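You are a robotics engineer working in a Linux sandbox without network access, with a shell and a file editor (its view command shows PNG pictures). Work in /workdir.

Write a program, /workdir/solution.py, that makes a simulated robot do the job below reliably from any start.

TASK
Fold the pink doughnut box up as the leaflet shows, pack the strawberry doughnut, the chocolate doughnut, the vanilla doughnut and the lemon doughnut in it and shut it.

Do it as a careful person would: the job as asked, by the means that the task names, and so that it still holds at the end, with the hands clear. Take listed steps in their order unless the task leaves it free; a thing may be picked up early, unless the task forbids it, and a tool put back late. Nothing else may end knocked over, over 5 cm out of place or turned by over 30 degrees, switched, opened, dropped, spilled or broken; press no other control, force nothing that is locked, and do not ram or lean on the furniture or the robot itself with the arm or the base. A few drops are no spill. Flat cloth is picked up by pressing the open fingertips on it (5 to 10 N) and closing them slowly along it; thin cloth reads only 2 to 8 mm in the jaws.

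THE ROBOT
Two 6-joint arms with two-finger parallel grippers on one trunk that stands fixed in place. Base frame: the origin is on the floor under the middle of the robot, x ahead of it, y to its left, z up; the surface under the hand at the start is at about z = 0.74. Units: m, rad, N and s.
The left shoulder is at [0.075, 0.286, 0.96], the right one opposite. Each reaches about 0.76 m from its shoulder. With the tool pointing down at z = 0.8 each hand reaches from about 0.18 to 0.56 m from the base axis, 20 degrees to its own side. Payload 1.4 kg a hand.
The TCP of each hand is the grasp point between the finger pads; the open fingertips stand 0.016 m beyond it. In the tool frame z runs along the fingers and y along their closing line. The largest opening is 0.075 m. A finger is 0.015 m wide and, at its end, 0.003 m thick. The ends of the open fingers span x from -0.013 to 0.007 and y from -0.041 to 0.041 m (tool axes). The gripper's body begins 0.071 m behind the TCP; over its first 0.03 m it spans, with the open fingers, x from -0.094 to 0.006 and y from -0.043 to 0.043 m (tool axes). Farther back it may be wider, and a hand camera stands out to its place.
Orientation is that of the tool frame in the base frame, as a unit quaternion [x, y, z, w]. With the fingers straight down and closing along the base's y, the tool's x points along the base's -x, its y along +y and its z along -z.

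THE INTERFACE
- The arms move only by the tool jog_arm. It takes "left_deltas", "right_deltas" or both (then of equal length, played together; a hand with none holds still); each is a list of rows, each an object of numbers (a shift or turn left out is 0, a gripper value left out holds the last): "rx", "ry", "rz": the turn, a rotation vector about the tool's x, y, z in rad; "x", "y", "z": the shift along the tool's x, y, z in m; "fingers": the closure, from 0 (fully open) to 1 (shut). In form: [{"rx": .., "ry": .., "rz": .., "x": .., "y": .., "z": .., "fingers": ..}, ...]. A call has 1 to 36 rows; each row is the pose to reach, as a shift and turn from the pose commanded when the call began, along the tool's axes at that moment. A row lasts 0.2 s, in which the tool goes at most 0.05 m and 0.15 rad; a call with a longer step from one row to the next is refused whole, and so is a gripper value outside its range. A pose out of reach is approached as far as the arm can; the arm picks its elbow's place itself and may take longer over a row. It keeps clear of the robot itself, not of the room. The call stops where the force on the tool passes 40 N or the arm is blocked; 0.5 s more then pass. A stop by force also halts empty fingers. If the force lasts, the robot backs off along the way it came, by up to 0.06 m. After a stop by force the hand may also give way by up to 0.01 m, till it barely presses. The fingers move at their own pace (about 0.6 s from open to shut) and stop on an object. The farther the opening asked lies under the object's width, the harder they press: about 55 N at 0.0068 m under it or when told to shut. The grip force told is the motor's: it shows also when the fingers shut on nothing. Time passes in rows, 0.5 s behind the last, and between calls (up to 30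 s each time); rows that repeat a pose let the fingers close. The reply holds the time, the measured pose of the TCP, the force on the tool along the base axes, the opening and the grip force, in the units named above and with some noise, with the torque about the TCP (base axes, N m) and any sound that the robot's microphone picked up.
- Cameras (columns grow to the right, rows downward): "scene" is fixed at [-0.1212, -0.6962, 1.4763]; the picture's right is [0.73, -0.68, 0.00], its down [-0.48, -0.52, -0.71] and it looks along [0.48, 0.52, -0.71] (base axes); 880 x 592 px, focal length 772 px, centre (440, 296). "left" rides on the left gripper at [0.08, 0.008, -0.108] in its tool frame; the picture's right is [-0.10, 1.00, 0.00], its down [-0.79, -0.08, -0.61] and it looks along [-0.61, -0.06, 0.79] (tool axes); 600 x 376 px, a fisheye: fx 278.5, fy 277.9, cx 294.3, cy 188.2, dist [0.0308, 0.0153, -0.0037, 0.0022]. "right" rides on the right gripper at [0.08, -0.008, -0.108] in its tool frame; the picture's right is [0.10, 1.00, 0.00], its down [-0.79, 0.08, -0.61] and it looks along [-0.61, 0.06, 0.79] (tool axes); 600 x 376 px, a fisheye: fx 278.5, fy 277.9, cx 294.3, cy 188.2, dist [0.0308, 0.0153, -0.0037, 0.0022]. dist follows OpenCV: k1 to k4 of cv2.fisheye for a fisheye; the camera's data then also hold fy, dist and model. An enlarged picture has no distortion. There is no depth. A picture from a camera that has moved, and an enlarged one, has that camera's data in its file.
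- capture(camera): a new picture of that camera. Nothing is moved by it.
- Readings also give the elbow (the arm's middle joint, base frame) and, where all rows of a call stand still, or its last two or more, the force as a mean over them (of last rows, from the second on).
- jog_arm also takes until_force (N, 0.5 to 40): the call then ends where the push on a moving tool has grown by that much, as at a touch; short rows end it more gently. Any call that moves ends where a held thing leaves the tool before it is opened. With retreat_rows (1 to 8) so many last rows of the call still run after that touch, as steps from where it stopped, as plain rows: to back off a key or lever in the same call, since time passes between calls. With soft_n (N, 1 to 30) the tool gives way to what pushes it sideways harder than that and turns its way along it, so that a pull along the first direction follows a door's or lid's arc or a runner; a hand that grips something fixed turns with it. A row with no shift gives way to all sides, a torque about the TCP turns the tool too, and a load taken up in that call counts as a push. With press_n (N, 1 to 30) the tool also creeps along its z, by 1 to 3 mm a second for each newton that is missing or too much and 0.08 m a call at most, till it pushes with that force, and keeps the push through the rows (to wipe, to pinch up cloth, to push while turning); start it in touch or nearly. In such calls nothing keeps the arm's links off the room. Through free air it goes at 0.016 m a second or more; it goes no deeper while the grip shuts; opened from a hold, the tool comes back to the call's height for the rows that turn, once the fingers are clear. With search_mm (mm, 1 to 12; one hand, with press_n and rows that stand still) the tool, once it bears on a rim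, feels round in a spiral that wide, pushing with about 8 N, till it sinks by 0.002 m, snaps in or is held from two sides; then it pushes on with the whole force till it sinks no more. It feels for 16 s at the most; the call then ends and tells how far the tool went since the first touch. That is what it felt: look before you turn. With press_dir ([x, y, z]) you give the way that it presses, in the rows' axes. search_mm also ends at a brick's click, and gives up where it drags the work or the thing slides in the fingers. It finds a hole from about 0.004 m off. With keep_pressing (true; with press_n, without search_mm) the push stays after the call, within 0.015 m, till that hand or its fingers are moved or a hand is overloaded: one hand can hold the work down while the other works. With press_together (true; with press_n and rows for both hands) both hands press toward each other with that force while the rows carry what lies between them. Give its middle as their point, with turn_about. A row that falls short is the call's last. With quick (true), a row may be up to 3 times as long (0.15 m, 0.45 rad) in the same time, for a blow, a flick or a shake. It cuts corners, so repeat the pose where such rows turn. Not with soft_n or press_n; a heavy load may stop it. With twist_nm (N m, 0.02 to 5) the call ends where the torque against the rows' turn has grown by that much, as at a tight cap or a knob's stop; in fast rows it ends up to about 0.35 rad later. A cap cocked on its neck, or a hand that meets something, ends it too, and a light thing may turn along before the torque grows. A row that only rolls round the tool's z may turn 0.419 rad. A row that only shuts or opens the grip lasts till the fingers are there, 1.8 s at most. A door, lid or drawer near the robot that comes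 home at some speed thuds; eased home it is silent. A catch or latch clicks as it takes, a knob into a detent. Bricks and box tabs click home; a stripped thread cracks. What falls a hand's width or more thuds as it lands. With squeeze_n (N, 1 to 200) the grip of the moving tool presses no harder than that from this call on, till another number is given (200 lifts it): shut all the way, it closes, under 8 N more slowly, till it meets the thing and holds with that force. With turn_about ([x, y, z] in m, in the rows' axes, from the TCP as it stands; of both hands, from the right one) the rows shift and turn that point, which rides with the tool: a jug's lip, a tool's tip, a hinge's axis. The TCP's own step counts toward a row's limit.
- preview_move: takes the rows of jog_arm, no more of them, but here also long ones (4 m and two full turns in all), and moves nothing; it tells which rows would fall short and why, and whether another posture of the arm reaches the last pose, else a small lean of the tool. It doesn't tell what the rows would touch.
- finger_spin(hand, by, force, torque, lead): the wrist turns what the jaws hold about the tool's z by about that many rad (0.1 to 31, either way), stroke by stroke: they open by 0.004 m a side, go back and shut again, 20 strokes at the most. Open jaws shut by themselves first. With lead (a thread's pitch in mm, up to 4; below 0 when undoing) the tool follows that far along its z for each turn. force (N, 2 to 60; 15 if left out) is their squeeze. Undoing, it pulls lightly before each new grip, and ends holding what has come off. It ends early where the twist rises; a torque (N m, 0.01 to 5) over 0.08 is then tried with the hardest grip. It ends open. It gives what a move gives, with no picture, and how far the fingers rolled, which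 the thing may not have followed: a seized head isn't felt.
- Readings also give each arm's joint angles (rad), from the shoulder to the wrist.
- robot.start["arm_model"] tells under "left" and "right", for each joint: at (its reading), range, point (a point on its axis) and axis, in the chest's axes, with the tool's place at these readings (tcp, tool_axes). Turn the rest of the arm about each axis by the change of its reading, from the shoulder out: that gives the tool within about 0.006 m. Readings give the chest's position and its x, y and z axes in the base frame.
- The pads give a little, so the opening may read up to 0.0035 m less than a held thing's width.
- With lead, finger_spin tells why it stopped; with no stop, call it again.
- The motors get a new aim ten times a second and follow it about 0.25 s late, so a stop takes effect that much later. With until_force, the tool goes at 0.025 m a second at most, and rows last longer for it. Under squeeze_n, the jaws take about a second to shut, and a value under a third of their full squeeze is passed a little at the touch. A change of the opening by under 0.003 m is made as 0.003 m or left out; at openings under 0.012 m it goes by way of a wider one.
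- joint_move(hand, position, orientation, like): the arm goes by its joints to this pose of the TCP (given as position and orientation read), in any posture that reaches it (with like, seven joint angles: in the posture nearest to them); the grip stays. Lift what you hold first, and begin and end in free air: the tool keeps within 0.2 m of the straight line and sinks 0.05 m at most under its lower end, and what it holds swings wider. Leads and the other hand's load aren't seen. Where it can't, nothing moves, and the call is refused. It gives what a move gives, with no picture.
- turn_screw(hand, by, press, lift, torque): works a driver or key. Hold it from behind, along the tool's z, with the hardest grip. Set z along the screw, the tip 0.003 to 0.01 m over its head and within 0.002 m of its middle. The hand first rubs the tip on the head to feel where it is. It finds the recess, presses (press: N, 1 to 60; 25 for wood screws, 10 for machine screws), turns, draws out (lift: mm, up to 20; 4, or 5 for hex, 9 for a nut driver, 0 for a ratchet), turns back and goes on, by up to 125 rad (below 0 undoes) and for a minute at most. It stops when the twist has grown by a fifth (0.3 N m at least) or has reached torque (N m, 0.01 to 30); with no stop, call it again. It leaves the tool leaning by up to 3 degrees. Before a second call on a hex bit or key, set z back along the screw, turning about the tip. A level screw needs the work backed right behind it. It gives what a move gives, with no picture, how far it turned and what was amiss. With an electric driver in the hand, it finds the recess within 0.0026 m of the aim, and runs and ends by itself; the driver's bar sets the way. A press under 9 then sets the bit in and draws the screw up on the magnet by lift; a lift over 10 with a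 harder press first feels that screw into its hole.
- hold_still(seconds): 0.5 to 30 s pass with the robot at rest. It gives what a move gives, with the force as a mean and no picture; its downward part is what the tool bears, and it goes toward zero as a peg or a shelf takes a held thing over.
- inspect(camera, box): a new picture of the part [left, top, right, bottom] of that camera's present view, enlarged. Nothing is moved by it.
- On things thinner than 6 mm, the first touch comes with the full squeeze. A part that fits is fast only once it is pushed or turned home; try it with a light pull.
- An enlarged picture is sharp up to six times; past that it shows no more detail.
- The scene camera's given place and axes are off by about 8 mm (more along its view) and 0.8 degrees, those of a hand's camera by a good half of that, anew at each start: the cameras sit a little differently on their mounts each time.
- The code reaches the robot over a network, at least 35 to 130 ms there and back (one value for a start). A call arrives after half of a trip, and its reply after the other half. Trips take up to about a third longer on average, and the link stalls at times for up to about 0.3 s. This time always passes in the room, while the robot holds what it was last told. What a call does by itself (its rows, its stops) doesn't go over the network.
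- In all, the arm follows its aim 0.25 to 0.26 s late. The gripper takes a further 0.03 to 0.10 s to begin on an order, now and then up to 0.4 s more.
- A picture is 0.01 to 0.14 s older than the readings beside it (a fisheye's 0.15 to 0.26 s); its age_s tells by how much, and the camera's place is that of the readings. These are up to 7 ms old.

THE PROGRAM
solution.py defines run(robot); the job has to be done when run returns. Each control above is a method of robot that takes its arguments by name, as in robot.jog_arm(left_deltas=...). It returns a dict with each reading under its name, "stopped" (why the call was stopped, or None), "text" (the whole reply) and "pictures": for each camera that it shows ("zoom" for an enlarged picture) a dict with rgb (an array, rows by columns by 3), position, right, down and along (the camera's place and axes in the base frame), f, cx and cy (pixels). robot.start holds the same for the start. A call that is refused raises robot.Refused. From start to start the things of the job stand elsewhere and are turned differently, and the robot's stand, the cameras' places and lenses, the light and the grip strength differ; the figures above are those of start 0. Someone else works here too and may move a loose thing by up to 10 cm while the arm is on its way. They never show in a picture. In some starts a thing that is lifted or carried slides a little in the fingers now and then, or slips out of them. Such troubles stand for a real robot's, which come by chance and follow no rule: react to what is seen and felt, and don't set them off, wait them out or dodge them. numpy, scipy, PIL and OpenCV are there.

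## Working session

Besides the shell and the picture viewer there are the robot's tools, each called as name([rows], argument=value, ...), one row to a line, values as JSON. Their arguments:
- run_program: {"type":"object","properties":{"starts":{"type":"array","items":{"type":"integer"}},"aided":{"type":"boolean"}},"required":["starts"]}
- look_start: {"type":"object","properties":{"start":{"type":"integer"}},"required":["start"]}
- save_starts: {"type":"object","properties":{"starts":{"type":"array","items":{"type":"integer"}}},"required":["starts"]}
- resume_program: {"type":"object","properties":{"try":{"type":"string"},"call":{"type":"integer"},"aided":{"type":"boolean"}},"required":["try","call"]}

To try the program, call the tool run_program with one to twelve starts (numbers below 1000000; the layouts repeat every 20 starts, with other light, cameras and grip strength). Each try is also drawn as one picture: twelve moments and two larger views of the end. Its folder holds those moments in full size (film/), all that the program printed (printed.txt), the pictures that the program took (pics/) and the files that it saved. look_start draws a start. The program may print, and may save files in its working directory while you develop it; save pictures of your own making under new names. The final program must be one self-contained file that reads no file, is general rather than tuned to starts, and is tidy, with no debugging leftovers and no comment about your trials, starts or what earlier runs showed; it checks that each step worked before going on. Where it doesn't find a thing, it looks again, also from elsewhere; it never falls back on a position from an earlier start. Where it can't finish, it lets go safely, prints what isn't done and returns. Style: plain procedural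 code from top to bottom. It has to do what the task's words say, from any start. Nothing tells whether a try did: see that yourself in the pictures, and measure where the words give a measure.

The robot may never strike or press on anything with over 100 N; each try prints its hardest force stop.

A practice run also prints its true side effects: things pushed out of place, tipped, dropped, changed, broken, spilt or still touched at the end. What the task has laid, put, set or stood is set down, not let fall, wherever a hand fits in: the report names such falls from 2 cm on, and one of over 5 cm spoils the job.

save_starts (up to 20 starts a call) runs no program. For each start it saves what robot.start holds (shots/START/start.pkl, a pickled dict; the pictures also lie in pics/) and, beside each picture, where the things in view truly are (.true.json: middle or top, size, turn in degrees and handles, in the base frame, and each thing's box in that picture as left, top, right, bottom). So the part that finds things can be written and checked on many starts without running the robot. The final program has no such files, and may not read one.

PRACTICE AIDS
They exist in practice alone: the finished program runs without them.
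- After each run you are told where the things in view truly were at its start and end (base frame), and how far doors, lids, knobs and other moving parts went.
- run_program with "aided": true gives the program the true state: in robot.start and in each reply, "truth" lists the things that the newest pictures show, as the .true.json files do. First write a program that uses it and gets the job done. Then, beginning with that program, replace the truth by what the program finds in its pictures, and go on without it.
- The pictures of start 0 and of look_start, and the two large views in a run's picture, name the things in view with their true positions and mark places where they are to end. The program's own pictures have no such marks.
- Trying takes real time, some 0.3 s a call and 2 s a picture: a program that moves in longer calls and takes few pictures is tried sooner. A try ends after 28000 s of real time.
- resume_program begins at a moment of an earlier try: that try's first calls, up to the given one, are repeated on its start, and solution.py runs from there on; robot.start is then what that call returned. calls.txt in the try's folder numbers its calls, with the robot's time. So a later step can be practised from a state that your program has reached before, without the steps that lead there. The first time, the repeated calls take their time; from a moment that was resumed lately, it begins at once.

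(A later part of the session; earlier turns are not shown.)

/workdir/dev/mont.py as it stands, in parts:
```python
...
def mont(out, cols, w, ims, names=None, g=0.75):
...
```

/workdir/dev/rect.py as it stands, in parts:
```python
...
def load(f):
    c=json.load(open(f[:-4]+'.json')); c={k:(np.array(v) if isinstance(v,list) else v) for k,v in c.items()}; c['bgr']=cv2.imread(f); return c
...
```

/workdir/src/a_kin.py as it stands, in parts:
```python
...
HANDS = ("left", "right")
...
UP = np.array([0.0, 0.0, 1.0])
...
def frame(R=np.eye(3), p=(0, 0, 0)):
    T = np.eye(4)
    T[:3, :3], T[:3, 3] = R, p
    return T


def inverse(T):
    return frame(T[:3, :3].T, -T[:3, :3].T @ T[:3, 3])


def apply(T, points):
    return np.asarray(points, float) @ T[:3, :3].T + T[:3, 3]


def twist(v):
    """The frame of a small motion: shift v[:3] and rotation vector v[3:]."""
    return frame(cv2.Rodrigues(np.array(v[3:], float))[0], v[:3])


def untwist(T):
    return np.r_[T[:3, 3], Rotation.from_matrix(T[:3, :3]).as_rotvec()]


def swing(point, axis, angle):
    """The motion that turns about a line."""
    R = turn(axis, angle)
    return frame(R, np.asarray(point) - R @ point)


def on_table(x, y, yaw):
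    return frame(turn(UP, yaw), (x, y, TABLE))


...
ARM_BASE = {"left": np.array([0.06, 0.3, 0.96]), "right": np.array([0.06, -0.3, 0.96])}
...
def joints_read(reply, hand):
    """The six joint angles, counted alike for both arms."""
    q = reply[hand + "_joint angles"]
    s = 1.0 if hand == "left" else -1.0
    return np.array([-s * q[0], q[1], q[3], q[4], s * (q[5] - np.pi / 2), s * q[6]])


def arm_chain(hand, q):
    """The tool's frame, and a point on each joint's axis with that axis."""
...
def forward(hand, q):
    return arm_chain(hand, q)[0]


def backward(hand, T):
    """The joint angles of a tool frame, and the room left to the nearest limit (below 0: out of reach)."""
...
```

```bash
cd /workdir; d=$(ls -d runs/* | tail -1); echo $d; cat $d/printed.txt | head; python3 - <<E
exec(open('/workdir/src/a_kin.py').read())
import pickle
np.set_printoptions(precision=1,suppress=True,linewidth=200)
B,log=pickle.load(open('$d/log.pkl','rb'))
prev=None
for l in log:
    if 'cmd' not in l: continue
    h=l['hand']; q=joints_read(l['r'],h); q2=joints_read(l['r2'],h)
    if prev is not None: print(h[0],np.sign(l['cmd']-prev).astype(int),np.round(1000*(l['cmd']-q2)).astype(int),np.round(1000*(q2-q)).astype(int),l['r2'][h+'_mean force'])
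    prev=l['cmd']
E
```

```text
runs/004_start2
l [-1  1  1 -1  1  1] [ -3  37 -25   5  13  11] [ 0  0  0 -4  0  2] [-0.76, 1.1, 0.8]
l [-1 -1  1 -1  1 -1] [ -2 -28   4 -11  16  -9] [0 0 0 0 0 0] [2.44, -4.54, -1.5]
l [ 1  1 -1  1  1  1] [  4  25 -19  13  19  10] [ 1  0 -2  1  0  0] [-3.61, 6.58, 0.03]
l [-1 -1 -1 -1 -1  1] [  2 -23 -23  -1 -11  12] [ 0  0 -1  0  0  0] [-0.33, 1.73, -1.82]
l [ 1 -1  1 -1 -1 -1] [ -1 -17  -7   0  -7  -8] [ 0  0  0  0 -1  0] [4.12, -4.65, 0.07]
l [ 1  1 -1 -1 -1  1] [  7  25 -23  -4 -15   9] [ 0  0 -2  0  0  1] [-4.39, 4.37, -0.05]
l [-1 -1  1 -1  1 -1] [ -7 -32  14 -12  14  -7] [ 0  0  0 -2  0  0] [2.68, -4.94, -1.07]
l [ 1  1 -1  1  1  1] [  4  40 -46  32  16  11] [0 0 0 0 0 0] [-4.16, 7.16, 0.03]
l [ 1 -1  1 -1 -1  1] [  7 -28  14 -15 -14  12] [0 0 0 0 0 2] [4.01, -5.22, 0.25]
l [-1 -1  1  1  1 -1] [ -3 -23   4   0  15  -9] [0 0 2 0 0 0] [4.08, -4.44, -0.17]
l [-1  1 -1  1  1  1] [ -6  30 -28  18  18  14] [-2  0 -2  0  0  2] [-3.71, 5.76, -0.21]
l [ 1  1 -1  1 -1  1] [  2  20 -12   7 -11  11] [  0   7 -11   5   0   0] [-6.33, 5.37, -1.15]
l [-1  1  1 -1  1  1] [ -5  32 -10  -2  17   9] [0 5 2 0 0 2] [-1.0, 1.87, 1.09]
l [ 1 -1  1  1 -1 -1] [ -2 -27   2  21 -17  -3] [ 0  0  2  0  0 -2] [5.05, -4.03, -0.2]
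l [-1 -1  1 -1  1 -1] [ -3 -26  13 -15   8 -16] [0 0 0 0 0 0] [2.96, -2.63, -0.63]
l [ 1  1 -1  1 -1  1] [ -1  21 -10   5 -12  15] [ 0  0 -4  4  0  2] [-6.2, 2.95, -0.31]
l [-1  1  1 -1 -1  1] [ -2  28  -4   0 -14   9] [0 0 2 0 0 0] [0.34, -0.11, 1.82]
l [-1  1 -1  1  1 -1] [ -6  33 -33  19  15 -11] [ 0  0 -2  0  0  0] [-5.86, 5.35, -0.56]
l [ 1 -1  1 -1 -1  1] [  3 -21 -10  -1 -15  12] [0 0 0 0 0 2] [4.79, -3.39, -0.26]
l [-1 -1  1 -1  1 -1] [ -1 -30   7  -8  18 -11] [ 0  0  1  0  0 -2] [1.41, -5.52, -0.48]
l [ 1 -1  1 -1 -1  1] [  0 -26   9  -9  -9  13] [2 0 0 0 0 0] [2.85, -2.74, -0.2]
r [ 1  1 -1  1  1 -1] [  4  12  18 -16   7  11] [0 0 0 0 0 0] [0.38, 0.22, 1.58]
r [ 1  1 -1 -1 -1  1] [  6  18 -17 -13 -20   7] [ 0  0  0  0 -2  1] [-3.09, -3.46, 0.29]
r [-1  1 -1  1  1 -1] [ -7  22 -14  12  14 -10] [0 0 0 0 0 0] [-5.06, -0.49, 0.85]
r [-1 -1  1 -1 -1  1] [ -8 -26  27 -17  -9  15] [0 0 0 0 0 0] [3.48, 0.43, 0.5]
r [ 1  1 -1 -1  1 -1] [  1  16  -8 -12  12  -7] [ 0  0 -1  0  0  0] [-3.93, -1.84, 0.1]
r [-1 -1  1 -1 -1 -1] [ -5 -17  13 -14 -13 -13] [0 0 0 0 0 0] [3.54, 1.83, -0.22]
r [ 1  1 -1  1  1  1] [  6  -4 -10  10  10   7] [ 0  0 -1  0  0  0] [-0.83, -1.08, -1.07]
r [-1  1 -1  1 -1 -1] [ -2  22 -10  -1 -10  -6] [0 0 0 0 0 0] [-4.24, -2.71, 0.17]
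r [-1 -1  1 -1  1 -1] [ -4 -15  11 -13   9 -11] [0 0 0 0 0 0] [2.73, 1.67, -0.11]
r [-1  1 -1  1  1  1] [ -2  26 -24  12  18   7] [ 0  0 -2  2  0  0] [-4.38, 1.59, 0.36]
r [ 1 -1  1  1 -1 -1] [  1 -19   2   8  -9  -5] [ 0  0  2  0 -2  0] [4.0, -0.12, -0.61]
r [ 1  1 -1  1 -1  1] [  4  14  -2   2 -17  10] [ 0  0  0 -1 -4  1] [-1.6, -3.61, 0.75]
r [-1 -1  1 -1  1 -1] [ -9 -18   1  -1  18  -8] [0 0 0 0 0 0] [3.37, -0.04, -0.95]
r [ 1 -1  1 -1 -1  1] [  9 -23  17 -13 -11   7] [ 0 -2  0 -1  0  0] [3.82, 0.85, -0.1]
r [-1  1 -1  1  1 -1] [ -4  22 -22  15  12 -11] [0 0 0 2 0 0] [-4.42, 0.7, 0.11]
r [ 1 -1  1 -1  1 -1] [  2 -24  13 -17  14  -6] [ 0  0  2  0  0 -2] [4.0, 1.27, -0.19]
r [ 1  1  1  1 -1  1] [  3  20  11  10 -13  10] [0 2 2 0 0 0] [0.45, -0.25, 1.13]
r [-1  1 -1 -1  1 -1] [ -5  19 -12  -9  16 -13] [ 0  0  0  0  0 -2] [-3.21, -0.21, 0.96]
r [-1  1 -1  1 -1  1] [  3  16   1  -5 -11   0] [0 0 0 0 0 2] [-5.65, 1.81, -0.27]
r [ 1  1 -1  1 -1  1] [ -5  19 -13   7 -17  13] [0 0 0 0 0 0] [-3.25, -4.01, 0.07]
r [-1 -1  1 -1  1 -1] [ -9 -29  23 -18  14  -7] [0 0 0 0 0 0] [3.48, -1.21, -1.0]
r [ 1  1 -1  1 -1  1] [  3  23 -23  11 -17  10] [ 1  0 -2  0  0  0] [-3.68, -2.46, -0.14]
```

```bash
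cd /workdir
cat > src/b_box.py <<'E'


# ---------------------------------------------------------------- the blank
# Box frame: origin on the table under the floor's middle, y to the front wall, x to the far side.

CARD = 0.003


def make_panels():
    """Each panel: its parent, a point on its crease, the way out from the crease, its flat outline."""
    def mirrored(half):
        return half + [(-x, y) for x, y in half[::-1]]

    table = {
        "floor": (None, (0, 0), (0, 1), mirrored([(91.5, -96.5), (91.5, 96.5)])),
        "front": ("floor", (0, 96.5), (0, 1), mirrored([(91.5, 96.5), (93, 101), (93, 144.6)])),
        "top": ("front", (0, 144.6), (0, 1), mirrored([(89, 144.6), (89, 151.3)])),
        "inner": ("top", (0, 151.3), (0, 1), mirrored(
            [(89, 151.3), (86, 196.1), (68, 196.1), (66.3, 198.9), (34.8, 198.9), (33.1, 196.1)])),
        "back": ("floor", (0, -96.5), (0, -1), mirrored([(91.5, -144.6), (91.5, -96.5)])),
        "lid": ("back", (0, -144.6), (0, -1), mirrored([(88, -327), (88, -144.6)])),
        "flap": ("lid", (0, -327), (0, -1), mirrored([(71, -366), (82.4, -327)])),
    }
    for name, s in (("near", -1), ("far", 1)):
        for part, parent, point, way, outline in (
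                ("side", "floor", (91.5, 0), (1, 0), [(91.5, -93.1), (139.7, -93.1), (139.7, 93.1), (91.5, 93.1)]),
                ("front ear", name + " side", (116, 93.1), (0, 1),
                 [(95, 93.1), (137.9, 93.1), (137.9, 132.7), (128, 152.1), (95, 152.1)]),
                ("back ear", name + " side", (116, -93.1), (0, -1),
                 [(95, -147.3), (128, -147.3), (137.9, -127.8), (137.9, -93.1), (95, -93.1)]),
                ("wing", "lid", (88, -235), (1, 0),
                 [(88, -319), (127.6, -303.4), (127.6, -193.1), (119.8, -177.8), (112.1, -166), (103.8, -157.2),
                  (95.2, -151.2), (88, -149.8)])):
            table[name + " " + part] = (parent, (s * point[0], point[1]), (s * way[0], way[1]),
                                        [(s * x, y) for x, y in outline][::s])
    return {name: {"parent": parent, "point": np.r_[np.array(point) / 1000, CARD / 2], "way": np.r_[way, 0.0],
                   "axis": np.cross(np.r_[way, 0.0], UP), "outline": np.array(outline, float) / 1000}
            for name, (parent, point, way, outline) in table.items()}


PANELS = make_panels()
SLOTS = [np.array([(s * 32.1, 87.8), (s * 32.1, 92.0), (s * 69, 92.0), (s * 69, 87.8)][::s]) / 1000 for s in (-1, 1)]


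def panel_frames(angles):
    """For each panel the motion from its flat place to its folded one, in the box frame."""
    frames = {"floor": np.eye(4)}
    for name, panel in PANELS.items():
        if panel["parent"]:
            frames[name] = frames[panel["parent"]] @ swing(panel["point"], panel["axis"], angles.get(name, 0.0))
    return frames
E
cat > dev/fit0.py <<'E'
exec(open('/workdir/src/a_kin.py').read()); exec(open('/workdir/src/b_box.py').read())
import pickle,sys
from scipy.ndimage import map_coordinates
np.set_printoptions(precision=2,suppress=True,linewidth=200)
def cam_frame(p): 
    U,_,V=np.linalg.svd(np.column_stack([p['right'],p['down'],p['along']])); return frame(U@V,p['position'])
def project(p,P):
    if p.get('model')=='fisheye':
        r=np.hypot(P[...,0],P[...,1])+1e-12; t=np.arctan2(r,P[...,2]); k=p['dist']
        s=t*(1+k[0]*t**2+k[1]*t**4+k[2]*t**6+k[3]*t**8)/r
    else: s=1/np.maximum(P[...,2],1e-4)
    return np.stack([p['cx']-.5+p['f']*s*P[...,0],p['cy']-.5+p.get('fy',p['f'])*s*P[...,1]],-1)
def outline_points(step=0.004):
    pts=[];ids=[]
    polys=[(n,p['outline']) for n,p in PANELS.items()]
    for n,o in polys:
        for k,(a,b) in enumerate(zip(o,np.roll(o,-1,0))):
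            L=np.linalg.norm(b-a); m=max(1,int(L/step)); t=(b-a)/L; nrm=np.array([t[1],-t[0]])
            for i in range(m):
                p=a+(b-a)*(i+.5)/m
                if all(cv2.pointPolygonTest(np.float32(o2*1000),tuple(1000*(p+nrm*d)),False)<0 for _,o2 in polys for d in (0.001,0.005)):
                    pts.append(np.r_[p,CARD,nrm,0]); ids.append((n,k))
    return np.array(pts),ids
OP,IDS=outline_points()
def feat(p):
    f=p['rgb'].astype(np.float32); return (f[...,0]+f[...,2])/2-f[...,1], f.mean(2)
def fit(p,C,B,radii=(30,20,12,6,4,3,3),show=None):
    M,L=feat(p); M=cv2.GaussianBlur(M,(0,0),0.6); P=apply(B,OP[:,:3]); N=OP[:,3:]@B[:3,:3].T; Tn=np.cross(UP,N)
    pinkl=np.percentile(M,90); dark=cv2.dilate((cv2.GaussianBlur(L,(0,0),2)<0.55*np.median(L[M>=pinkl])).astype(np.uint8),np.ones((5,5)))
    for R in radii:
        Ci=inverse(C); Pc=apply(Ci,P); uv=project(p,Pc); t=project(p,apply(Ci,P+1e-4*Tn))-uv; t/=np.linalg.norm(t,axis=1)[:,None]
        n=np.c_[t[:,1],-t[:,0]]; n*=np.sign(np.sum(n*(project(p,apply(Ci,P+1e-4*N))-uv),1))[:,None]
        s=np.arange(-R-3,R+3.01,0.5); X=uv[:,None]+s[None,:,None]*n[:,None]
        v=map_coordinates(M,[X[...,1],X[...,0]],order=1,cval=np.nan); dk=map_coordinates(dark,[X[...,1],X[...,0]],order=0)
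        g=np.nan_to_num(v[:,:-4]-v[:,4:]); g[dk[:,2:-2]>0]=0; g=(g[:,:-2]+g[:,1:-1]+g[:,2:])/3; ss=s[3:-3]
        k=np.clip(np.argmax(g*np.exp(-.5*(ss/(1.5*R))**2),1),1,len(ss)-2); i=np.arange(len(k)); a,b,c=g[i,k-1],g[i,k],g[i,k+1]
        d=ss[k]+np.clip(0.25*(a-c)/np.minimum(a-2*b+c,-1e-6),-.5,.5); ok=(b>0.3*pinkl)&(np.hypot(Pc[:,0],Pc[:,1])<Pc[:,2]*2.2)
        J=np.stack([np.sum(n*(project(p,apply(twist(-1e-5*e),Pc))-uv),1)/1e-5 for e in np.eye(6)],1)
        x=np.zeros(6); w=ok*1.
        for sc in (R,R/2,R/4,max(R/6,.4),max(R/8,.4)):
            w=ok/(1+((d-J@x)/sc)**2)**2; H=J.T@(J*w[:,None]); x=np.linalg.solve(H/sc**2*.1+np.diag([1/.01**2]*3+[1/.05**2]*3),J.T@(w*d)/sc**2*.1)
        C=C@twist(x)
    res=d-J@x
    if show is not None:
        im=p['rgb'][...,::-1].copy()
        for u,o in zip(project(p,apply(inverse(C),P)),w):
            if np.abs(u).max()<2000: cv2.circle(im,(int(u[0]*16),int(u[1]*16)),12,(0,255,0) if o>.3 else (255,0,0),-1,cv2.LINE_AA,4)
        show.append(im)
    mmpx=0.1/np.abs(np.sum(n*(project(p,apply(Ci,P+1e-4*N))-uv),1))
    return C,H,w,res,res*mmpx
if __name__=='__main__':
    B,log=pickle.load(open('/workdir/runs/004_start2/log.pkl','rb'))
    ims=[];out=[];E=[]
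    for l in log:
        if 'cmd' not in l: continue
        p=l['pic']; C0=cam_frame(p); C,H,w,res,mm=fit(p,C0,B,show=ims)
        v=untwist(inverse(C0)@C); out.append((l,C,H,w.sum())); E.append(np.where(w>.05,mm,np.nan))
        print(l['hand'][0],int(w.sum()),'%.2f'%np.sqrt(np.sum(w*res**2)/w.sum()),(v[:3]*1000).round(),np.degrees(v[3:]).round(1))
    pickle.dump((B,out),open('/workdir/dev/cal2.pkl','wb'))
    sys.path.insert(0,'/workdir/dev'); from mont import mont
    mont('/workdir/pics/a.png',4,450,ims[::3][:16])
    E=np.array(E)
    print([(k,round(float(np.nanmedian(E[:,[i for i,j in enumerate(IDS) if j==k]])),1)) for k in dict.fromkeys(IDS)])
E
python3 dev/fit0.py 2>&1 | grep -v -i warn
```

```text
  print([(k,round(float(np.nanmedian(E[:,[i for i,j in enumerate(IDS) if j==k]])),1)) for k in dict.fromkeys(IDS)])
l 215 0.16 [ 2. -9. -3.] [-2.2 -3.2  1. ]
l 174 0.18 [ 5. -6. -7.] [ 0.1 -3.8  0.2]
l 120 0.21 [ 2. -6. -0.] [-1.9 -1.2  1.6]
l 169 0.15 [ 2. -4.  1.] [-2.3 -2.2  0.9]
l 132 0.16 [-1. -7. -1.] [-1.6 -2.8  0.8]
l 195 0.16 [ 4. -6. -2.] [-2.  -1.1  2. ]
l 122 0.18 [ 11.   0. -11.] [ 2.2 -3.3  1.5]
l 133 0.14 [ 1. -6. -6.] [-1.8 -1.2  2.5]
l 98 0.13 [-0. -5. -1.] [-2.1 -2.5  0.8]
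l 127 0.18 [ 12.  -1. -10.] [ 2.2 -3.   1.3]
l 153 0.16 [ 3. -7. -1.] [-2.3 -1.4  1.5]
l 194 0.16 [-0. -7. -4.] [-1.3 -2.9  0.1]
l 206 0.17 [ 3. -8. -7.] [-0.7 -3.9  0.8]
l 130 0.16 [  8.   4. -10.] [ 1.9 -2.8  1.7]
l 190 0.14 [  8.   0. -11.] [ 1.8 -3.8  0.8]
l 186 0.18 [ 6. -2. -6.] [-1.2 -0.8  2.6]
l 170 0.14 [ 6. -4. -9.] [-0.2 -4.3  0.9]
l 150 0.21 [  7.  -5. -11.] [-0.1 -4.3  1.3]
l 171 0.14 [ 4. -8. -3.] [-2.4 -3.   1.3]
l 195 0.19 [ 8. -8. -8.] [-0.1 -4.5  1. ]
l 144 0.21 [-1. -2.  5.] [-1.7 -1.   1.2]
l 123 0.16 [ 10.  -1. -13.] [ 2.2 -3.2  1.5]
r 124 0.14 [-1.  4. -9.] [ 2.4  0.4 -1.2]
r 107 0.18 [ 5.  7. -9.] [ 2.7 -0.3 -0.3]
r 155 0.16 [ 5. -2. -1.] [-0.2 -1.7 -2.7]
r 209 0.14 [ 7. -1. -5.] [ 0.3 -1.  -2.2]
r 86 0.20 [ 4. -5. -3.] [-1.  -1.6 -2.5]
r 134 0.16 [ 1. -8. -8.] [-1.8  1.1 -0.5]
r 138 0.14 [  2.   3. -10.] [ 2.4 -0.2 -1.2]
r 172 0.18 [ 3. -9. -3.] [-2.8 -0.1 -0.7]
r 146 0.12 [-2. -6. -8.] [-1.5  1.6 -0.3]
r 125 0.15 [ 2. -9. -2.] [-1.2 -0.3 -2.1]
r 124 0.16 [-1. -7. -7.] [-1.8  0.7 -0.6]
r 116 0.11 [ 9.  5. -6.] [ 1.3 -2.3 -1.4]
r 103 0.12 [ 1. -8. -4.] [-1.9  1.  -0.9]
r 140 0.18 [ 4.  4. -7.] [ 1.5 -1.  -1.6]
r 129 0.20 [ 5. -7. -4.] [-1.6 -0.9 -2.3]
r 163 0.19 [-6. -7. -4.] [-2.4  1.4 -0.4]
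r 122 0.14 [ 3.  3. -8.] [ 1.7 -1.  -1.5]
r 112 0.13 [-2. -9. -3.] [-1.8  0.1 -1.7]
r 152 0.16 [ 5. -2. -5.] [ 0.7 -0.9 -2.4]
r 138 0.19 [ 5.  8. -7.] [ 2.8 -1.2 -0.7]
r 100 0.16 [ 1. -7. -5.] [-1.3  0.5 -0.7]
r 168 0.16 [ 9.  0. -7.] [-0.2 -2.1 -1.7]
[(('front', 2), -0.3), (('top', 0), -0.3), (('top', 2), -0.1), (('inner', 0), -0.1), (('inner', 1), 0.2), (('inner', 2), 0.3), (('inner', 3), 0.3), (('inner', 4), 0.3), (('inner', 5), 0.1), (('inner', 6), 0.0), (('inner', 7), 0.2), (('inner', 8), 0.1), (('inner', 9), 0.0), (('inner', 10), 0.1), (('back', 3), -0.4), (('lid', 0), -0.3), (('lid', 2), 0.1), (('lid', 3), -1.5), (('flap', 0), 0.0), (('flap', 2), 0.2), (('flap', 3), 0.3), (('near side', 0), nan), (('near side', 1), -0.0), (('near side', 2), nan), (('near front ear', 0), -0.2), (('near front ear', 1), -0.4), (('near front ear', 2), -0.1), (('near front ear', 4), 0.0), (('near back ear', 1), -0.0), (('near back ear', 2), -0.0), (('near back ear', 3), 0.0), (('near back ear', 4), 0.0), (('near wing', 0), 0.1), (('near wing', 1), 0.1), (('near wing', 2), 0.2), (('near wing', 3), -0.1), (('near wing', 4), -0.2), (('near wing', 5), -0.1), (('near wing', 6), -0.1), (('far side', 0), nan), (('far side', 1), -0.0), (('far side', 2), nan), (('far front ear', 1), -0.0), (('far front ear', 2), -0.1), (('far front ear', 3), -0.1), (('far front ear', 4), 0.2), (('far back ear', 0), 0.2), (('far back ear', 1), 0.1), (('far back ear', 2), -0.1), (('far back ear', 4), 0.3), (('far wing', 0), 0.7), (('far wing', 1), -0.1), (('far wing', 2), -0.4), (('far wing', 3), -0.2), (('far wing', 4), -0.0), (('far wing', 5), 0.1), (('far wing', 6), -0.1)]
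```

View /workdir/pics/a.png

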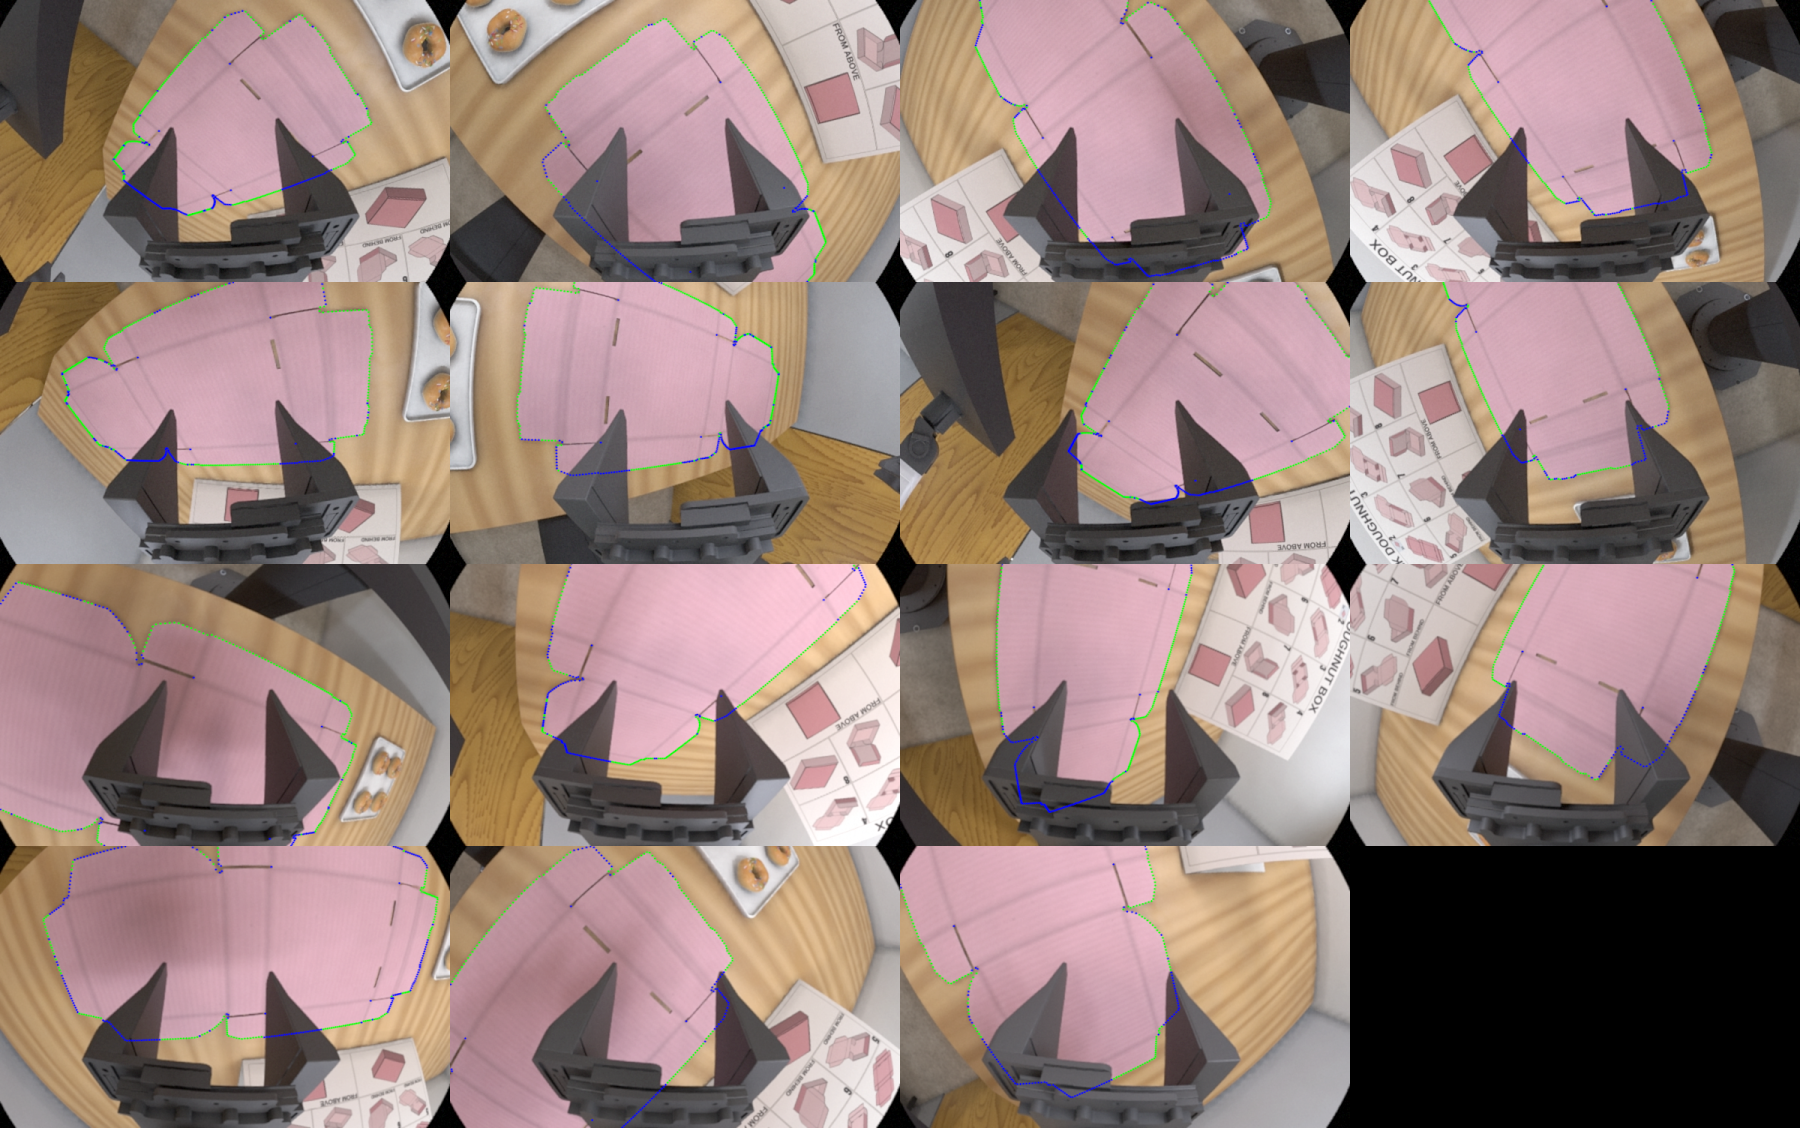

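```bash
cd /workdir; cat > dev/cal1.py <<'E'
exec(open('/workdir/dev/fit0.py').read().split("if __name__")[0])
from scipy.optimize import least_squares
B,out=pickle.load(open('/workdir/dev/cal2.pkl','rb'))
def read_T(r,h): return frame(Rotation.from_quat(r[h+'_orientation']).as_matrix(),r[h+'_position'])
def grav(h,q):
    T,P,A=arm_chain(h,q)
    ms=[((P[1]+P[2])/2,1.2,2),((P[2]+P[3])/2,1.0,3),(P[3]*.3+P[4]*.7,0.45,4),(apply(T,[-.044,0,-.16]),0.4,5),(apply(T,[-.04,0,-.085]),0.55,6)]
    return np.array([sum(np.cross(c-P[k],-9.81*m*UP)@A[k] for c,m,j in ms if j>k) for k in range(6)])
D={h:[] for h in HANDS}
for l,C,H,w in out:
    h=l['hand']; T=read_T(l['r2'],h); D[h].append(dict(C=C,H=H,C0=cam_frame(l['pic']),T=T,cmd=l['cmd']))
for h in HANDS:
    Ms=np.array([untwist(inverse(d['T'])@d['C0']) for d in D[h]]); M=twist(np.median(Ms,0)); print(h,'mount spread',Ms.std(0)*1000)
    for d in D[h]: d['M']=M; d['q']=backward(h,d['C0']@inverse(M))[0]; d['g']=grav(h,d['q'])
def run(use):
    def res(x,full=False):
        Bd=on_table(*x[:3]); Bd[2,3]=0; W=B@Bd@inverse(B); r=[]; e=[]
        for i,h in enumerate(HANDS):
            y=x[3+36*i:39+36*i]
            for d in D[h]:
                dq=y[:6]+use[0]*y[12:18]*d['g']+use[1]*y[18:24]*np.tanh(d['g']/.05)+use[2]*y[24:30]*np.tanh((d['cmd']-d['q'])/.005)
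                Tt=forward(h,d['q']+dq); Tt=frame(p=ARM_BASE[h])@twist(y[30:36]*use[3])@frame(p=-ARM_BASE[h])@Tt
                C=Tt@d['M']@twist(y[6:12]); v=untwist(inverse(W@d['C'])@C)
                Mx=d['M']@twist(y[6:12]); e.append(np.r_[(W@d['C']@inverse(Mx))[:3,3]-Tt[:3,3],v[3:]])
                S=np.linalg.inv(d['H'])*1.0+np.diag([.0003**2]*3+[.001**2]*3)
                r.append(np.linalg.solve(np.linalg.cholesky(S),v))
            r.append(y/np.r_[[.05]*6,[.004]*3,[.01]*3,[.02]*6,[.02]*6,[.02]*6,[.003]*3,[.01]*3])
        r.append(x[:3]/[.0005,.0005,.005])
        return np.array(e) if full else np.concatenate(r)
    s=least_squares(res,np.zeros(75),x_scale=.01); e=res(s.x,True)
    print(use,'cost %.0f'%s.cost,'tip rms mm / mrad',e.std(0)*1000)
    return s.x,e
for use in ([0,0,0,0],[1,0,0,0],[1,1,0,0],[1,0,1,0],[1,1,1,0],[1,1,1,1]):
    x,e=run(use)
    if use in([1,1,1,0],[1,0,0,0]): print(x[:3]*1000); print((x[3:].reshape(12,6)*1000).round(1))
print(np.array([d['g'] for d in D['left']])[:5])
E
python3 dev/cal1.py
```

```text
left mount spread [0.29 0.29 0.23 1.6  1.11 0.85]
right mount spread [0.87 0.71 0.32 0.84 0.85 0.81]
[0, 0, 0, 0] cost 1104 tip rms mm / mrad [1.65 1.76 1.37 6.31 5.53 4.86]
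[1, 0, 0, 0] cost 952 tip rms mm / mrad [1.61 1.72 1.13 6.1  5.59 4.39]
[  1.03  -5.25 -18.68]
[[ -0.9 -11.2  11.  -24.9 -40.5 -58. ]
 [ -1.6  -3.2  -6.3   1.7  -8.7  -2.4]
 [  0.    1.3  -2.2  12.1  13.1  42.4]
 [  0.   -0.   -0.   -0.    0.   -0. ]
 [ -0.    0.    0.    0.   -0.   -0. ]
 [ -0.    0.   -0.    0.   -0.   -0. ]
 [  0.9 -33.   32.  -28.1 -36.5  -5.5]
 [  2.9  -1.1  -6.2   2.9   1.   -1.6]
 [ -0.    2.   -0.8  14.2   2.6  35.6]
 [  0.    0.    0.    0.    0.    0. ]
 [  0.    0.    0.    0.    0.    0. ]
 [  0.    0.    0.    0.    0.    0. ]]
[1, 1, 0, 0] cost 913 tip rms mm / mrad [1.55 1.72 1.14 6.15 5.57 3.92]
[1, 0, 1, 0] cost 671 tip rms mm / mrad [1.39 1.64 1.01 5.41 5.49 3.61]
[1, 1, 1, 0] cost 659 tip rms mm / mrad [1.38 1.66 1.01 5.22 5.48 3.5 ]
[  1.93  -4.94 -17.24]
[[ -0.2 -18.3  11.5 -24.5 -40.3 -57.2]
 [ -1.6  -3.4  -6.    2.   -8.6  -2.4]
 [ -0.    2.2  -3.2  12.1   1.9   0.3]
 [  0.   -2.9   1.8   1.    2.3   5.5]
 [ -2.9  -1.9  -0.   -0.6  -0.1  -1.6]
 [  0.    0.   -0.    0.   -0.   -0. ]
 [  0.1 -27.8  22.5 -28.2 -36.6  -4.2]
 [  2.9  -0.6  -5.8   3.6   0.4  -2.2]
 [  0.    2.    0.    9.1  -1.7   0.2]
 [ -0.   -4.4   3.6   0.9  -1.9   0.6]
 [ -3.6  -0.5   0.5   0.   -3.3  -2.4]
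 [  0.    0.    0.    0.    0.    0. ]]
[1, 1, 1, 1] cost 336 tip rms mm / mrad [1.35 1.5  0.94 4.29 5.54 3.63]
[[ 0.   11.21  4.65 -0.03  0.11 -0.01]
 [ 0.   11.88  4.93  0.23 -0.02 -0.  ]
 [ 0.   10.59  4.55  0.54 -0.2   0.01]
 [ 0.   11.58  4.68  0.07 -0.29  0.01]
 [ 0.   11.96  5.06  0.36 -0.25  0.01]]
```

```bash
cd /workdir; cat > dev/cal2.py <<'E'
exec(open('/workdir/dev/cal1.py').read().split("def run(use)")[0])
TERMS={'off':.05,'mount':np.r_[[.004]*3,[.01]*3],'grav':.02,'gsign':.01,'fric':.01,'base':np.r_[[.003]*3,[.01]*3],'gain':.03,'sin':.02,'cos':.02,'sin2':.01,'cos2':.01,'tcp':np.r_[[.004]*3,[.01]*3]}
def run(use,show=False):
    use=['off','mount']+use; n=6*len(use); sig=np.concatenate([TERMS[u]*np.ones(6) for u in use])
    def res(x,full=False):
        Bd=on_table(*x[:3]); Bd[2,3]=0; W=B@Bd@inverse(B); r=[]; e=[]
        for i,h in enumerate(HANDS):
            yy=x[3+n*i:3+n*i+n]; y=dict(zip(use,yy.reshape(-1,6))); z=np.zeros(6)
            for d in D[h]:
                q=d['q']; g=d['g']
                dq=y['off']+y.get('grav',z)*g+y.get('gsign',z)*np.tanh(g/.05)+y.get('fric',z)*np.tanh((d['cmd']-q)/.005)+y.get('gain',z)*(q-[0,.7,1.4,.7,0,0])+y.get('sin',z)*np.sin(q)+y.get('cos',z)*np.cos(q)+y.get('sin2',z)*np.sin(2*q)+y.get('cos2',z)*np.cos(2*q)
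                Tt=forward(h,q+dq); Tt=frame(p=ARM_BASE[h])@twist(y.get('base',z))@frame(p=-ARM_BASE[h])@Tt
                Mx=d['M']@twist(y['mount']); v=untwist(inverse(W@d['C'])@Tt@Mx)
                e.append(np.r_[(W@d['C']@inverse(Mx))[:3,3]-Tt[:3,3],v[3:],backward(h,frame(p=ARM_BASE[h])@inverse(twist(y.get('base',z)))@frame(p=-ARM_BASE[h])@W@d['C']@inverse(Mx))[0]-q-dq] if full else 0)
                r.append(d['L']@v)
            r.append(yy/sig)
        r.append(x[:3]/[.0005,.0005,.005])
        return np.array(e) if full else np.concatenate(r)
    s=least_squares(res,np.zeros(3+2*n),x_scale=.01,max_nfev=6); e=res(s.x,True)
    print(use[2:],'cost %.0f'%s.cost,'rms',(e.std(0)*1000).round(1))
    if show:
        print(s.x[:3]*1000)
        for u,a,b in zip(use,s.x[3:3+n].reshape(-1,6),s.x[3+n:].reshape(-1,6)): print(u,(a*1000).round(1),(b*1000).round(1))
    return s.x,e
for h in HANDS:
    for d in D[h]: d['L']=np.linalg.inv(np.linalg.cholesky(np.linalg.inv(d['H'])+np.diag([.0003**2]*3+[.001**2]*3)))
if __name__=='__main__':
    run(['grav','base'])
    run(['grav','base','gain'])
    run(['grav','base','fric'])
    run(['grav','base','fric','gain'],True)
    x,e=run(['grav','base','fric','sin','cos'],True)
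    run(['grav','base','fric','sin2','cos2'])
    run(['grav','base','fric','sin','cos','gsign'])
    print(np.array([np.sqrt(np.diag(np.linalg.inv(d['H']))) for d in D['left']]).mean(0)*1000)
E
python3 dev/cal2.py
```

```text
left mount spread [0.29 0.29 0.23 1.6  1.11 0.85]
right mount spread [0.87 0.71 0.32 0.84 0.85 0.81]
['grav', 'base'] cost 575 rms [ 1.6  1.6  1.   4.8  5.1  5.1  5.1 11.  21.2 16.5  5.4  4.7]
['grav', 'base', 'gain'] cost 423 rms [ 1.5  1.3  0.9  4.6  5.8  3.8  4.5 10.  19.7 15.9  5.   4.9]
['grav', 'base', 'fric'] cost 362 rms [ 1.4  1.5  0.9  4.6  5.6  3.9  4.6 11.1 21.2 16.6  5.4  4.8]
['grav', 'base', 'fric', 'gain'] cost 299 rms [ 1.3  1.2  0.9  4.4  5.8  3.4  4.1 10.2 19.8 16.   4.9  4.9]
[ 0.29 -0.07 -5.35]
off [  2.    8.7  -6.1 -23.2 -49.1 -54.5] [  9.4  -4.3  25.9 -22.3 -32.8  -0.8]
mount [-1.3 -1.8 -7.2  2.  -8.4 -2.7] [ 2.7 -0.1 -6.   3.3  0.1 -2.4]
grav [  0.    0.4   0.1   2.7 -13.   -1.2] [ -0.    0.9  -1.6  14.4 -12.3 -13.5]
base [ -7.9   0.8  -1.7   3.2 -14.7   0.1] [ -2.5   2.3  -3.3   0.4 -21.    0.4]
fric [-3.2 -1.1  0.1 -0.4 -1.  -1.6] [-2.6 -0.7 -0.2  0.  -1.7 -1.1]
gain [-11.5  -1.3  -5.   -5.7 -12.5   0.2] [ -5.2  -4.1  -6.8  -1.2 -12.6  -1. ]
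['grav', 'base', 'fric', 'sin', 'cos'] cost 283 rms [ 1.3  1.2  0.9  4.4  5.6  3.4  4.1  9.9 19.5 15.7  4.9  4.8]
[ 0.32 -0.06 -5.09]
off [ -8.7   5.8   1.9 -38.4 -44.9 -54.6] [  5.1  27.2  -6.7 -24.6 -33.1   0.2]
mount [-1.3 -1.9 -7.1  2.2 -8.8 -3. ] [ 2.6  0.  -6.1  2.7 -0.1 -2.5]
grav [ 0.  -0.1 -0.9  7.2 -9.2 -3. ] [ -0.   -1.8   2.    8.1 -19.4 -15. ]
base [ -8.    0.9  -1.5   3.2 -14.8  -0.3] [ -3.3   2.2  -2.8   0.9 -22.4   0.2]
fric [-3.1 -1.   0.3 -0.2 -1.1 -1.8] [-2.7 -0.5  0.1 -0.  -1.5 -1.5]
sin [-24.1   8.   -4.9   8.5 -11.9   0.3] [ -6.1   7.2  13.2  -1.9 -17.   -0.2]
cos [ 4.6  4.9  2.1 11.5 -4.3  0.8] [ 5.1 -8.2  5.4  4.5  0.4 -1.5]
['grav', 'base', 'fric', 'sin2', 'cos2'] cost 274 rms [ 1.2  1.2  0.9  4.4  5.6  3.3  4.  10.  19.5 15.7  4.8  4.7]
['grav', 'base', 'fric', 'sin', 'cos', 'gsign'] cost 266 rms [ 1.3  1.2  0.9  4.3  5.7  3.3  4.2  9.9 19.4 15.7  4.9  4.9]
[1.06 0.86 0.48 2.59 2.9  1.53]
```

```bash
cd /workdir; python3 - <<'E'
s=open('dev/fit0.py').read()
s=s.replace("    return C,H,w,res,res*mmpx","    fit.last=(OP[w>.2,:3],n[w>.2],np.sum(n*uv,1)[w>.2]+d[w>.2],w[w>.2])\n    return C,H,w,res,res*mmpx")
s=s.replace("out.append((l,C,H,w.sum()))","out.append((l,C,H,fit.last))")
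open('dev/fit0.py','w').write(s)
E
python3 dev/fit0.py >/dev/null 2>&1; cat > dev/cal3.py <<'E'
exec(open('/workdir/dev/cal1.py').read().split("def run(use)")[0])
for h in HANDS:
    for d,o in zip(D[h],[o for o in out if o[0]['hand']==h]): d['obs']=o[3]; d['pic']=o[0]['pic']
def lens(p,y):
    p=dict(p); p['f']*=1+y[0]; p['fy']*=1+y[0]+y[1]; p['cx']+=278*y[2]; p['cy']+=278*y[3]; p['dist']=p['dist']+[y[4],0,0,0]; return p
def free(h):
    n=len(D[h])
    def res(x):
        r=[]
        for i,d in enumerate(D[h]):
            P,nn,m,w=d['obs']; r.append(np.sum(nn*project(lens(d['pic'],x[:6]),apply(inverse(d['C']@twist(x[6+6*i:12+6*i]))@B,P)),1)-m+100*x[5])
        return np.concatenate(r)
    r0=res(np.zeros(6+6*n)); s=least_squares(res,np.zeros(6+6*n),x_scale=.01,max_nfev=4); print(h,r0.std(),s.fun.std(),s.x[:6]*1000,np.sqrt(np.diag(np.linalg.inv(s.jac.T@s.jac)))[:6]*200)
    for i,d in enumerate(D[h]):
        d['C']=d['C']@twist(s.x[6+6*i:12+6*i])
for h in HANDS: free(h)
exec(open('/workdir/dev/cal2.py').read().split("\n",1)[1].split("if __name__")[0])
run([]);run(['grav']);run(['grav','fric'],True);run(['grav','fric','base'],True);run(['grav','fric','gain']);run(['grav','fric','gsign']); run(['grav','fric','gsign','base','sin','cos'],True)
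E
python3 dev/cal3.py
```

```text
left mount spread [0.29 0.29 0.23 1.6  1.11 0.85]
right mount spread [0.87 0.71 0.32 0.84 0.85 0.81]
left 0.19056077257903872 0.18292164787789852 [ 1.16 -2.05  0.06  3.11  1.17 -0.49] [0.36 0.17 0.55 0.47 0.29 0.1 ]
right 0.1831263738109719 0.17585450232025276 [ 5.01 -0.46  2.88  4.45 -1.98 -0.21] [0.52 0.17 0.58 0.46 0.32 0.12]
[] cost 1078 rms [ 1.5  1.7  1.4  6.4  5.4  4.4  5.1 11.1 21.3 16.1  6.3  5.7]
['grav'] cost 925 rms [ 1.4  1.7  1.1  6.1  5.6  4.   5.4 11.3 20.7 15.   6.4  6.5]
['grav', 'fric'] cost 646 rms [ 1.2  1.6  1.   5.4  5.1  3.3  4.9 11.3 20.8 15.1  5.8  5.8]
[  1.88  -5.01 -17.13]
off [  0.3 -20.8  12.1 -26.5 -41.2 -57.1] [  0.  -32.2  25.8 -26.9 -36.7  -2.9]
mount [-1.6 -2.7 -6.1  0.8 -8.3 -2.2] [ 3.3 -0.3 -7.2 -0.5  2.4 -1. ]
grav [ 0.   2.1 -2.3 12.9 12.3  8.9] [  0.    2.2  -0.3  11.8 -11.    5.7]
fric [-2.8 -2.  -0.3 -0.4 -0.3 -1.6] [-3.6 -0.6  0.5  0.1 -2.8 -2.4]
['grav', 'fric', 'base'] cost 331 rms [ 1.2  1.4  0.8  4.2  4.9  3.4  4.6 10.  19.2 14.8  5.2  4.6]
[ 0.27 -0.07 -5.43]
off [ 11.8   1.3   1.  -26.7 -49.4 -54.7] [  8.  -14.8  20.2 -16.5 -32.6   0.2]
mount [-1.4 -2.2 -6.1  2.2 -8.4 -2.6] [ 2.9 -0.4 -6.5  0.2  2.2 -1. ]
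grav [ 0.   1.1  0.3  8.8 20.7 12.8] [ 0.   2.  -0.9 14.1 20.6 -0.1]
fric [-3.2 -1.3 -0.4 -0.3 -1.  -1.6] [-3.3 -1.1 -0.4 -0.1 -1.8 -2.6]
base [ -7.6   0.6  -1.9  -2.9 -19.4   0.5] [ -1.7   2.6  -3.9   0.2 -23.4   0.3]
['grav', 'fric', 'gain'] cost 537 rms [ 1.2  1.3  1.   5.2  5.4  3.1  4.4 10.6 19.6 14.9  5.6  4.9]
['grav', 'fric', 'gsign'] cost 638 rms [ 1.2  1.6  1.   5.2  5.   3.2  4.9 11.3 20.7 15.   5.6  5.7]
['grav', 'fric', 'gsign', 'base', 'sin', 'cos'] cost 239 rms [ 1.1  1.2  0.8  3.9  5.   2.9  4.2  9.  17.7 14.1  4.7  4.4]
[ 0.32 -0.05 -4.84]
off [ -5.7  -0.9   6.  -34.2 -47.8 -53.9] [  5.   20.    6.5 -21.4 -32.1   1.5]
mount [-1.3 -1.2 -7.4  1.5 -8.8 -3. ] [ 2.8  0.6 -7.6 -1.1  1.4 -1.6]
grav [  0.    0.2  -1.2   7.  -13.6  -1.3] [ -0.   -0.4  -0.6   7.9 -12.2  -1.4]
fric [-3.2 -1.   0.3 -0.4 -1.  -1.7] [-2.8 -0.6 -0.3 -0.6 -1.1 -2. ]
gsign [ 0.  -0.   0.2  1.5  1.7 -6.3] [ 0.   0.8  0.3  2.7  1.5 -7.4]
base [ -7.6   0.9  -2.8   2.5 -15.6  -0.2] [ -3.7   1.9  -3.1   1.4 -24.8   0.2]
sin [-21.3   6.5  -4.3   4.5 -11.3  -0.4] [ -7.3   0.5   5.4   2.6 -11.7   0.2]
cos [ 3.2  6.8  3.9  7.2 -2.3  0.4] [ 6.1 -3.3  4.5 -2.6 -0.3 -1.8]
```

```bash
cd /workdir; cat > dev/cal4.py <<'E'
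exec(open('/workdir/dev/cal2.py').read().split("if __name__")[0])
x,e=run(['grav','fric','base'])
np.set_printoptions(precision=1,suppress=True,linewidth=220,formatter={'float':lambda v:'%5.1f'%v})
for d,r in zip(D['left']+D['right'],e):
    print(r[:6]*1000,np.sqrt(np.diag(np.linalg.inv(d['H'])))[3:]*1000,d['q'],d['g'][3:]*10)
E
python3 dev/cal4.py | tail -44 | awk 'NR%2==0'
```

```text
[ -0.1   0.0  -0.5   0.1   1.2   0.2] [  1.4   1.2   0.7] [ -0.8   1.1   0.7   1.1   0.1   0.7] [  2.3  -0.2  -0.0]
[  1.1  -1.0   0.5   2.7   8.7   5.7] [  3.1   3.5   1.4] [ -1.0   1.1   0.9   1.1   0.6  -1.1] [  0.7  -2.9   0.1]
[  3.3  -1.0   0.1  11.8   5.4   7.1] [  2.9   1.3   1.5] [ -0.8   0.8   1.2   0.9   0.1  -1.6] [  4.3  -0.8   0.1]
[  2.4   3.8   2.4  12.4   0.8   0.8] [  3.6   4.4   1.9] [ -1.1   0.8   1.5   0.3   0.1  -1.7] [  7.4  -0.4   0.1]
[ -0.5   2.5  -0.5  -0.6   4.7   3.0] [  3.1   5.3   1.5] [ -0.8   0.9   1.0   0.9  -0.0   1.9] [  4.1   0.2  -0.1]
[ -0.5  -0.2  -0.3  -0.9  -0.7   0.6] [  1.6   1.5   0.9] [ -0.9   1.0   1.0   1.0   0.4  -0.2] [  1.6  -1.8   0.1]
[  1.1   2.4   1.5  -2.6  -3.6   1.8] [  4.1   5.8   1.1] [ -0.9   1.1   0.7   0.6  -0.1   1.8] [  9.3   0.5  -0.1]
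[  3.2  -0.5   1.2   9.4   0.1   7.3] [  2.8   1.2   2.4] [ -0.8   0.4   2.1  -0.0  -0.0  -1.9] [  9.1  -0.1   0.1]
[ -0.7  -0.4  -0.2   1.6   1.9  -2.5] [  1.5   1.5   1.1] [ -0.7   0.9   1.2   0.6  -0.5   0.9] [  5.1   2.2  -0.1]
[ -1.0  -0.5  -0.2   2.8   2.3  -3.8] [  1.8   1.6   1.0] [ -0.6   1.1   0.8   1.2  -0.4   0.8] [  1.4   2.1  -0.1]
[ -0.3  -0.4  -0.4  -1.8   0.6  -1.4] [  4.4   9.2   1.7] [ -0.7   0.5   1.8   0.5  -0.2   1.9] [  5.3   1.0  -0.1]
[ -0.7  -1.0   0.8  -0.3   5.4  -2.3] [  6.1   4.0   1.2] [  0.7   0.6   1.6   0.7  -0.3   1.8] [  1.8   1.7  -0.0]
[ -0.4   0.5   0.3  -1.2  -2.8   0.5] [  2.1   1.6   1.2] [  0.0   0.3   1.8   1.0   0.1   0.5] [  0.6  -0.5   0.0]
[  0.1   2.8   0.3  -2.4   3.7   6.4] [  1.9   3.1   1.7] [  0.3   0.3   2.0   0.7  -0.2  -1.5] [  1.8   0.6   0.0]
[ -0.2  -1.0  -0.9   3.5  -1.4  -5.1] [  1.6   1.3   0.8] [  0.5   0.7   1.4   1.2  -0.2  -0.9] [ -3.1   0.6  -0.1]
[  0.8  -0.1  -1.9   1.9  -3.8   0.1] [  4.5   4.0   1.5] [ -0.1   0.7   1.6   0.8   0.6  -0.5] [  0.6  -2.6   0.1]
[ -1.3  -0.0  -0.1   0.7   3.6   1.7] [  5.5   5.3   1.8] [  1.0   1.0   1.1   1.2  -0.7   0.6] [ -2.8   3.2  -0.1]
[  1.7   1.6   1.0  -6.0  -7.8  -2.0] [  2.3   5.2   3.9] [  0.3   0.4   1.9   0.7  -0.1   0.8] [  2.2   0.5  -0.0]
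[ -1.2  -2.6  -0.3   4.5  -5.9  -7.1] [  2.4   2.7   1.1] [  0.4   0.5   1.7   0.6   0.2  -1.6] [  4.0  -1.1   0.1]
[ -0.6  -1.9   0.8  -5.3   0.4  -3.0] [  5.2   6.9   3.4] [  0.3   0.8   1.5   0.7   0.6  -1.2] [  1.9  -2.8   0.1]
[ -0.4  -2.4   1.2   0.9   9.2  -2.8] [  4.5   2.7   0.8] [  0.9   1.0   1.0   1.3  -0.4   1.5] [ -2.1   2.0   0.0]
[ -0.5   1.4  -0.1  -1.3   4.8   2.2] [  2.3   2.6   0.7] [  0.4   0.5   1.8   0.8  -0.4   0.3] [  0.8   1.9  -0.1]
```

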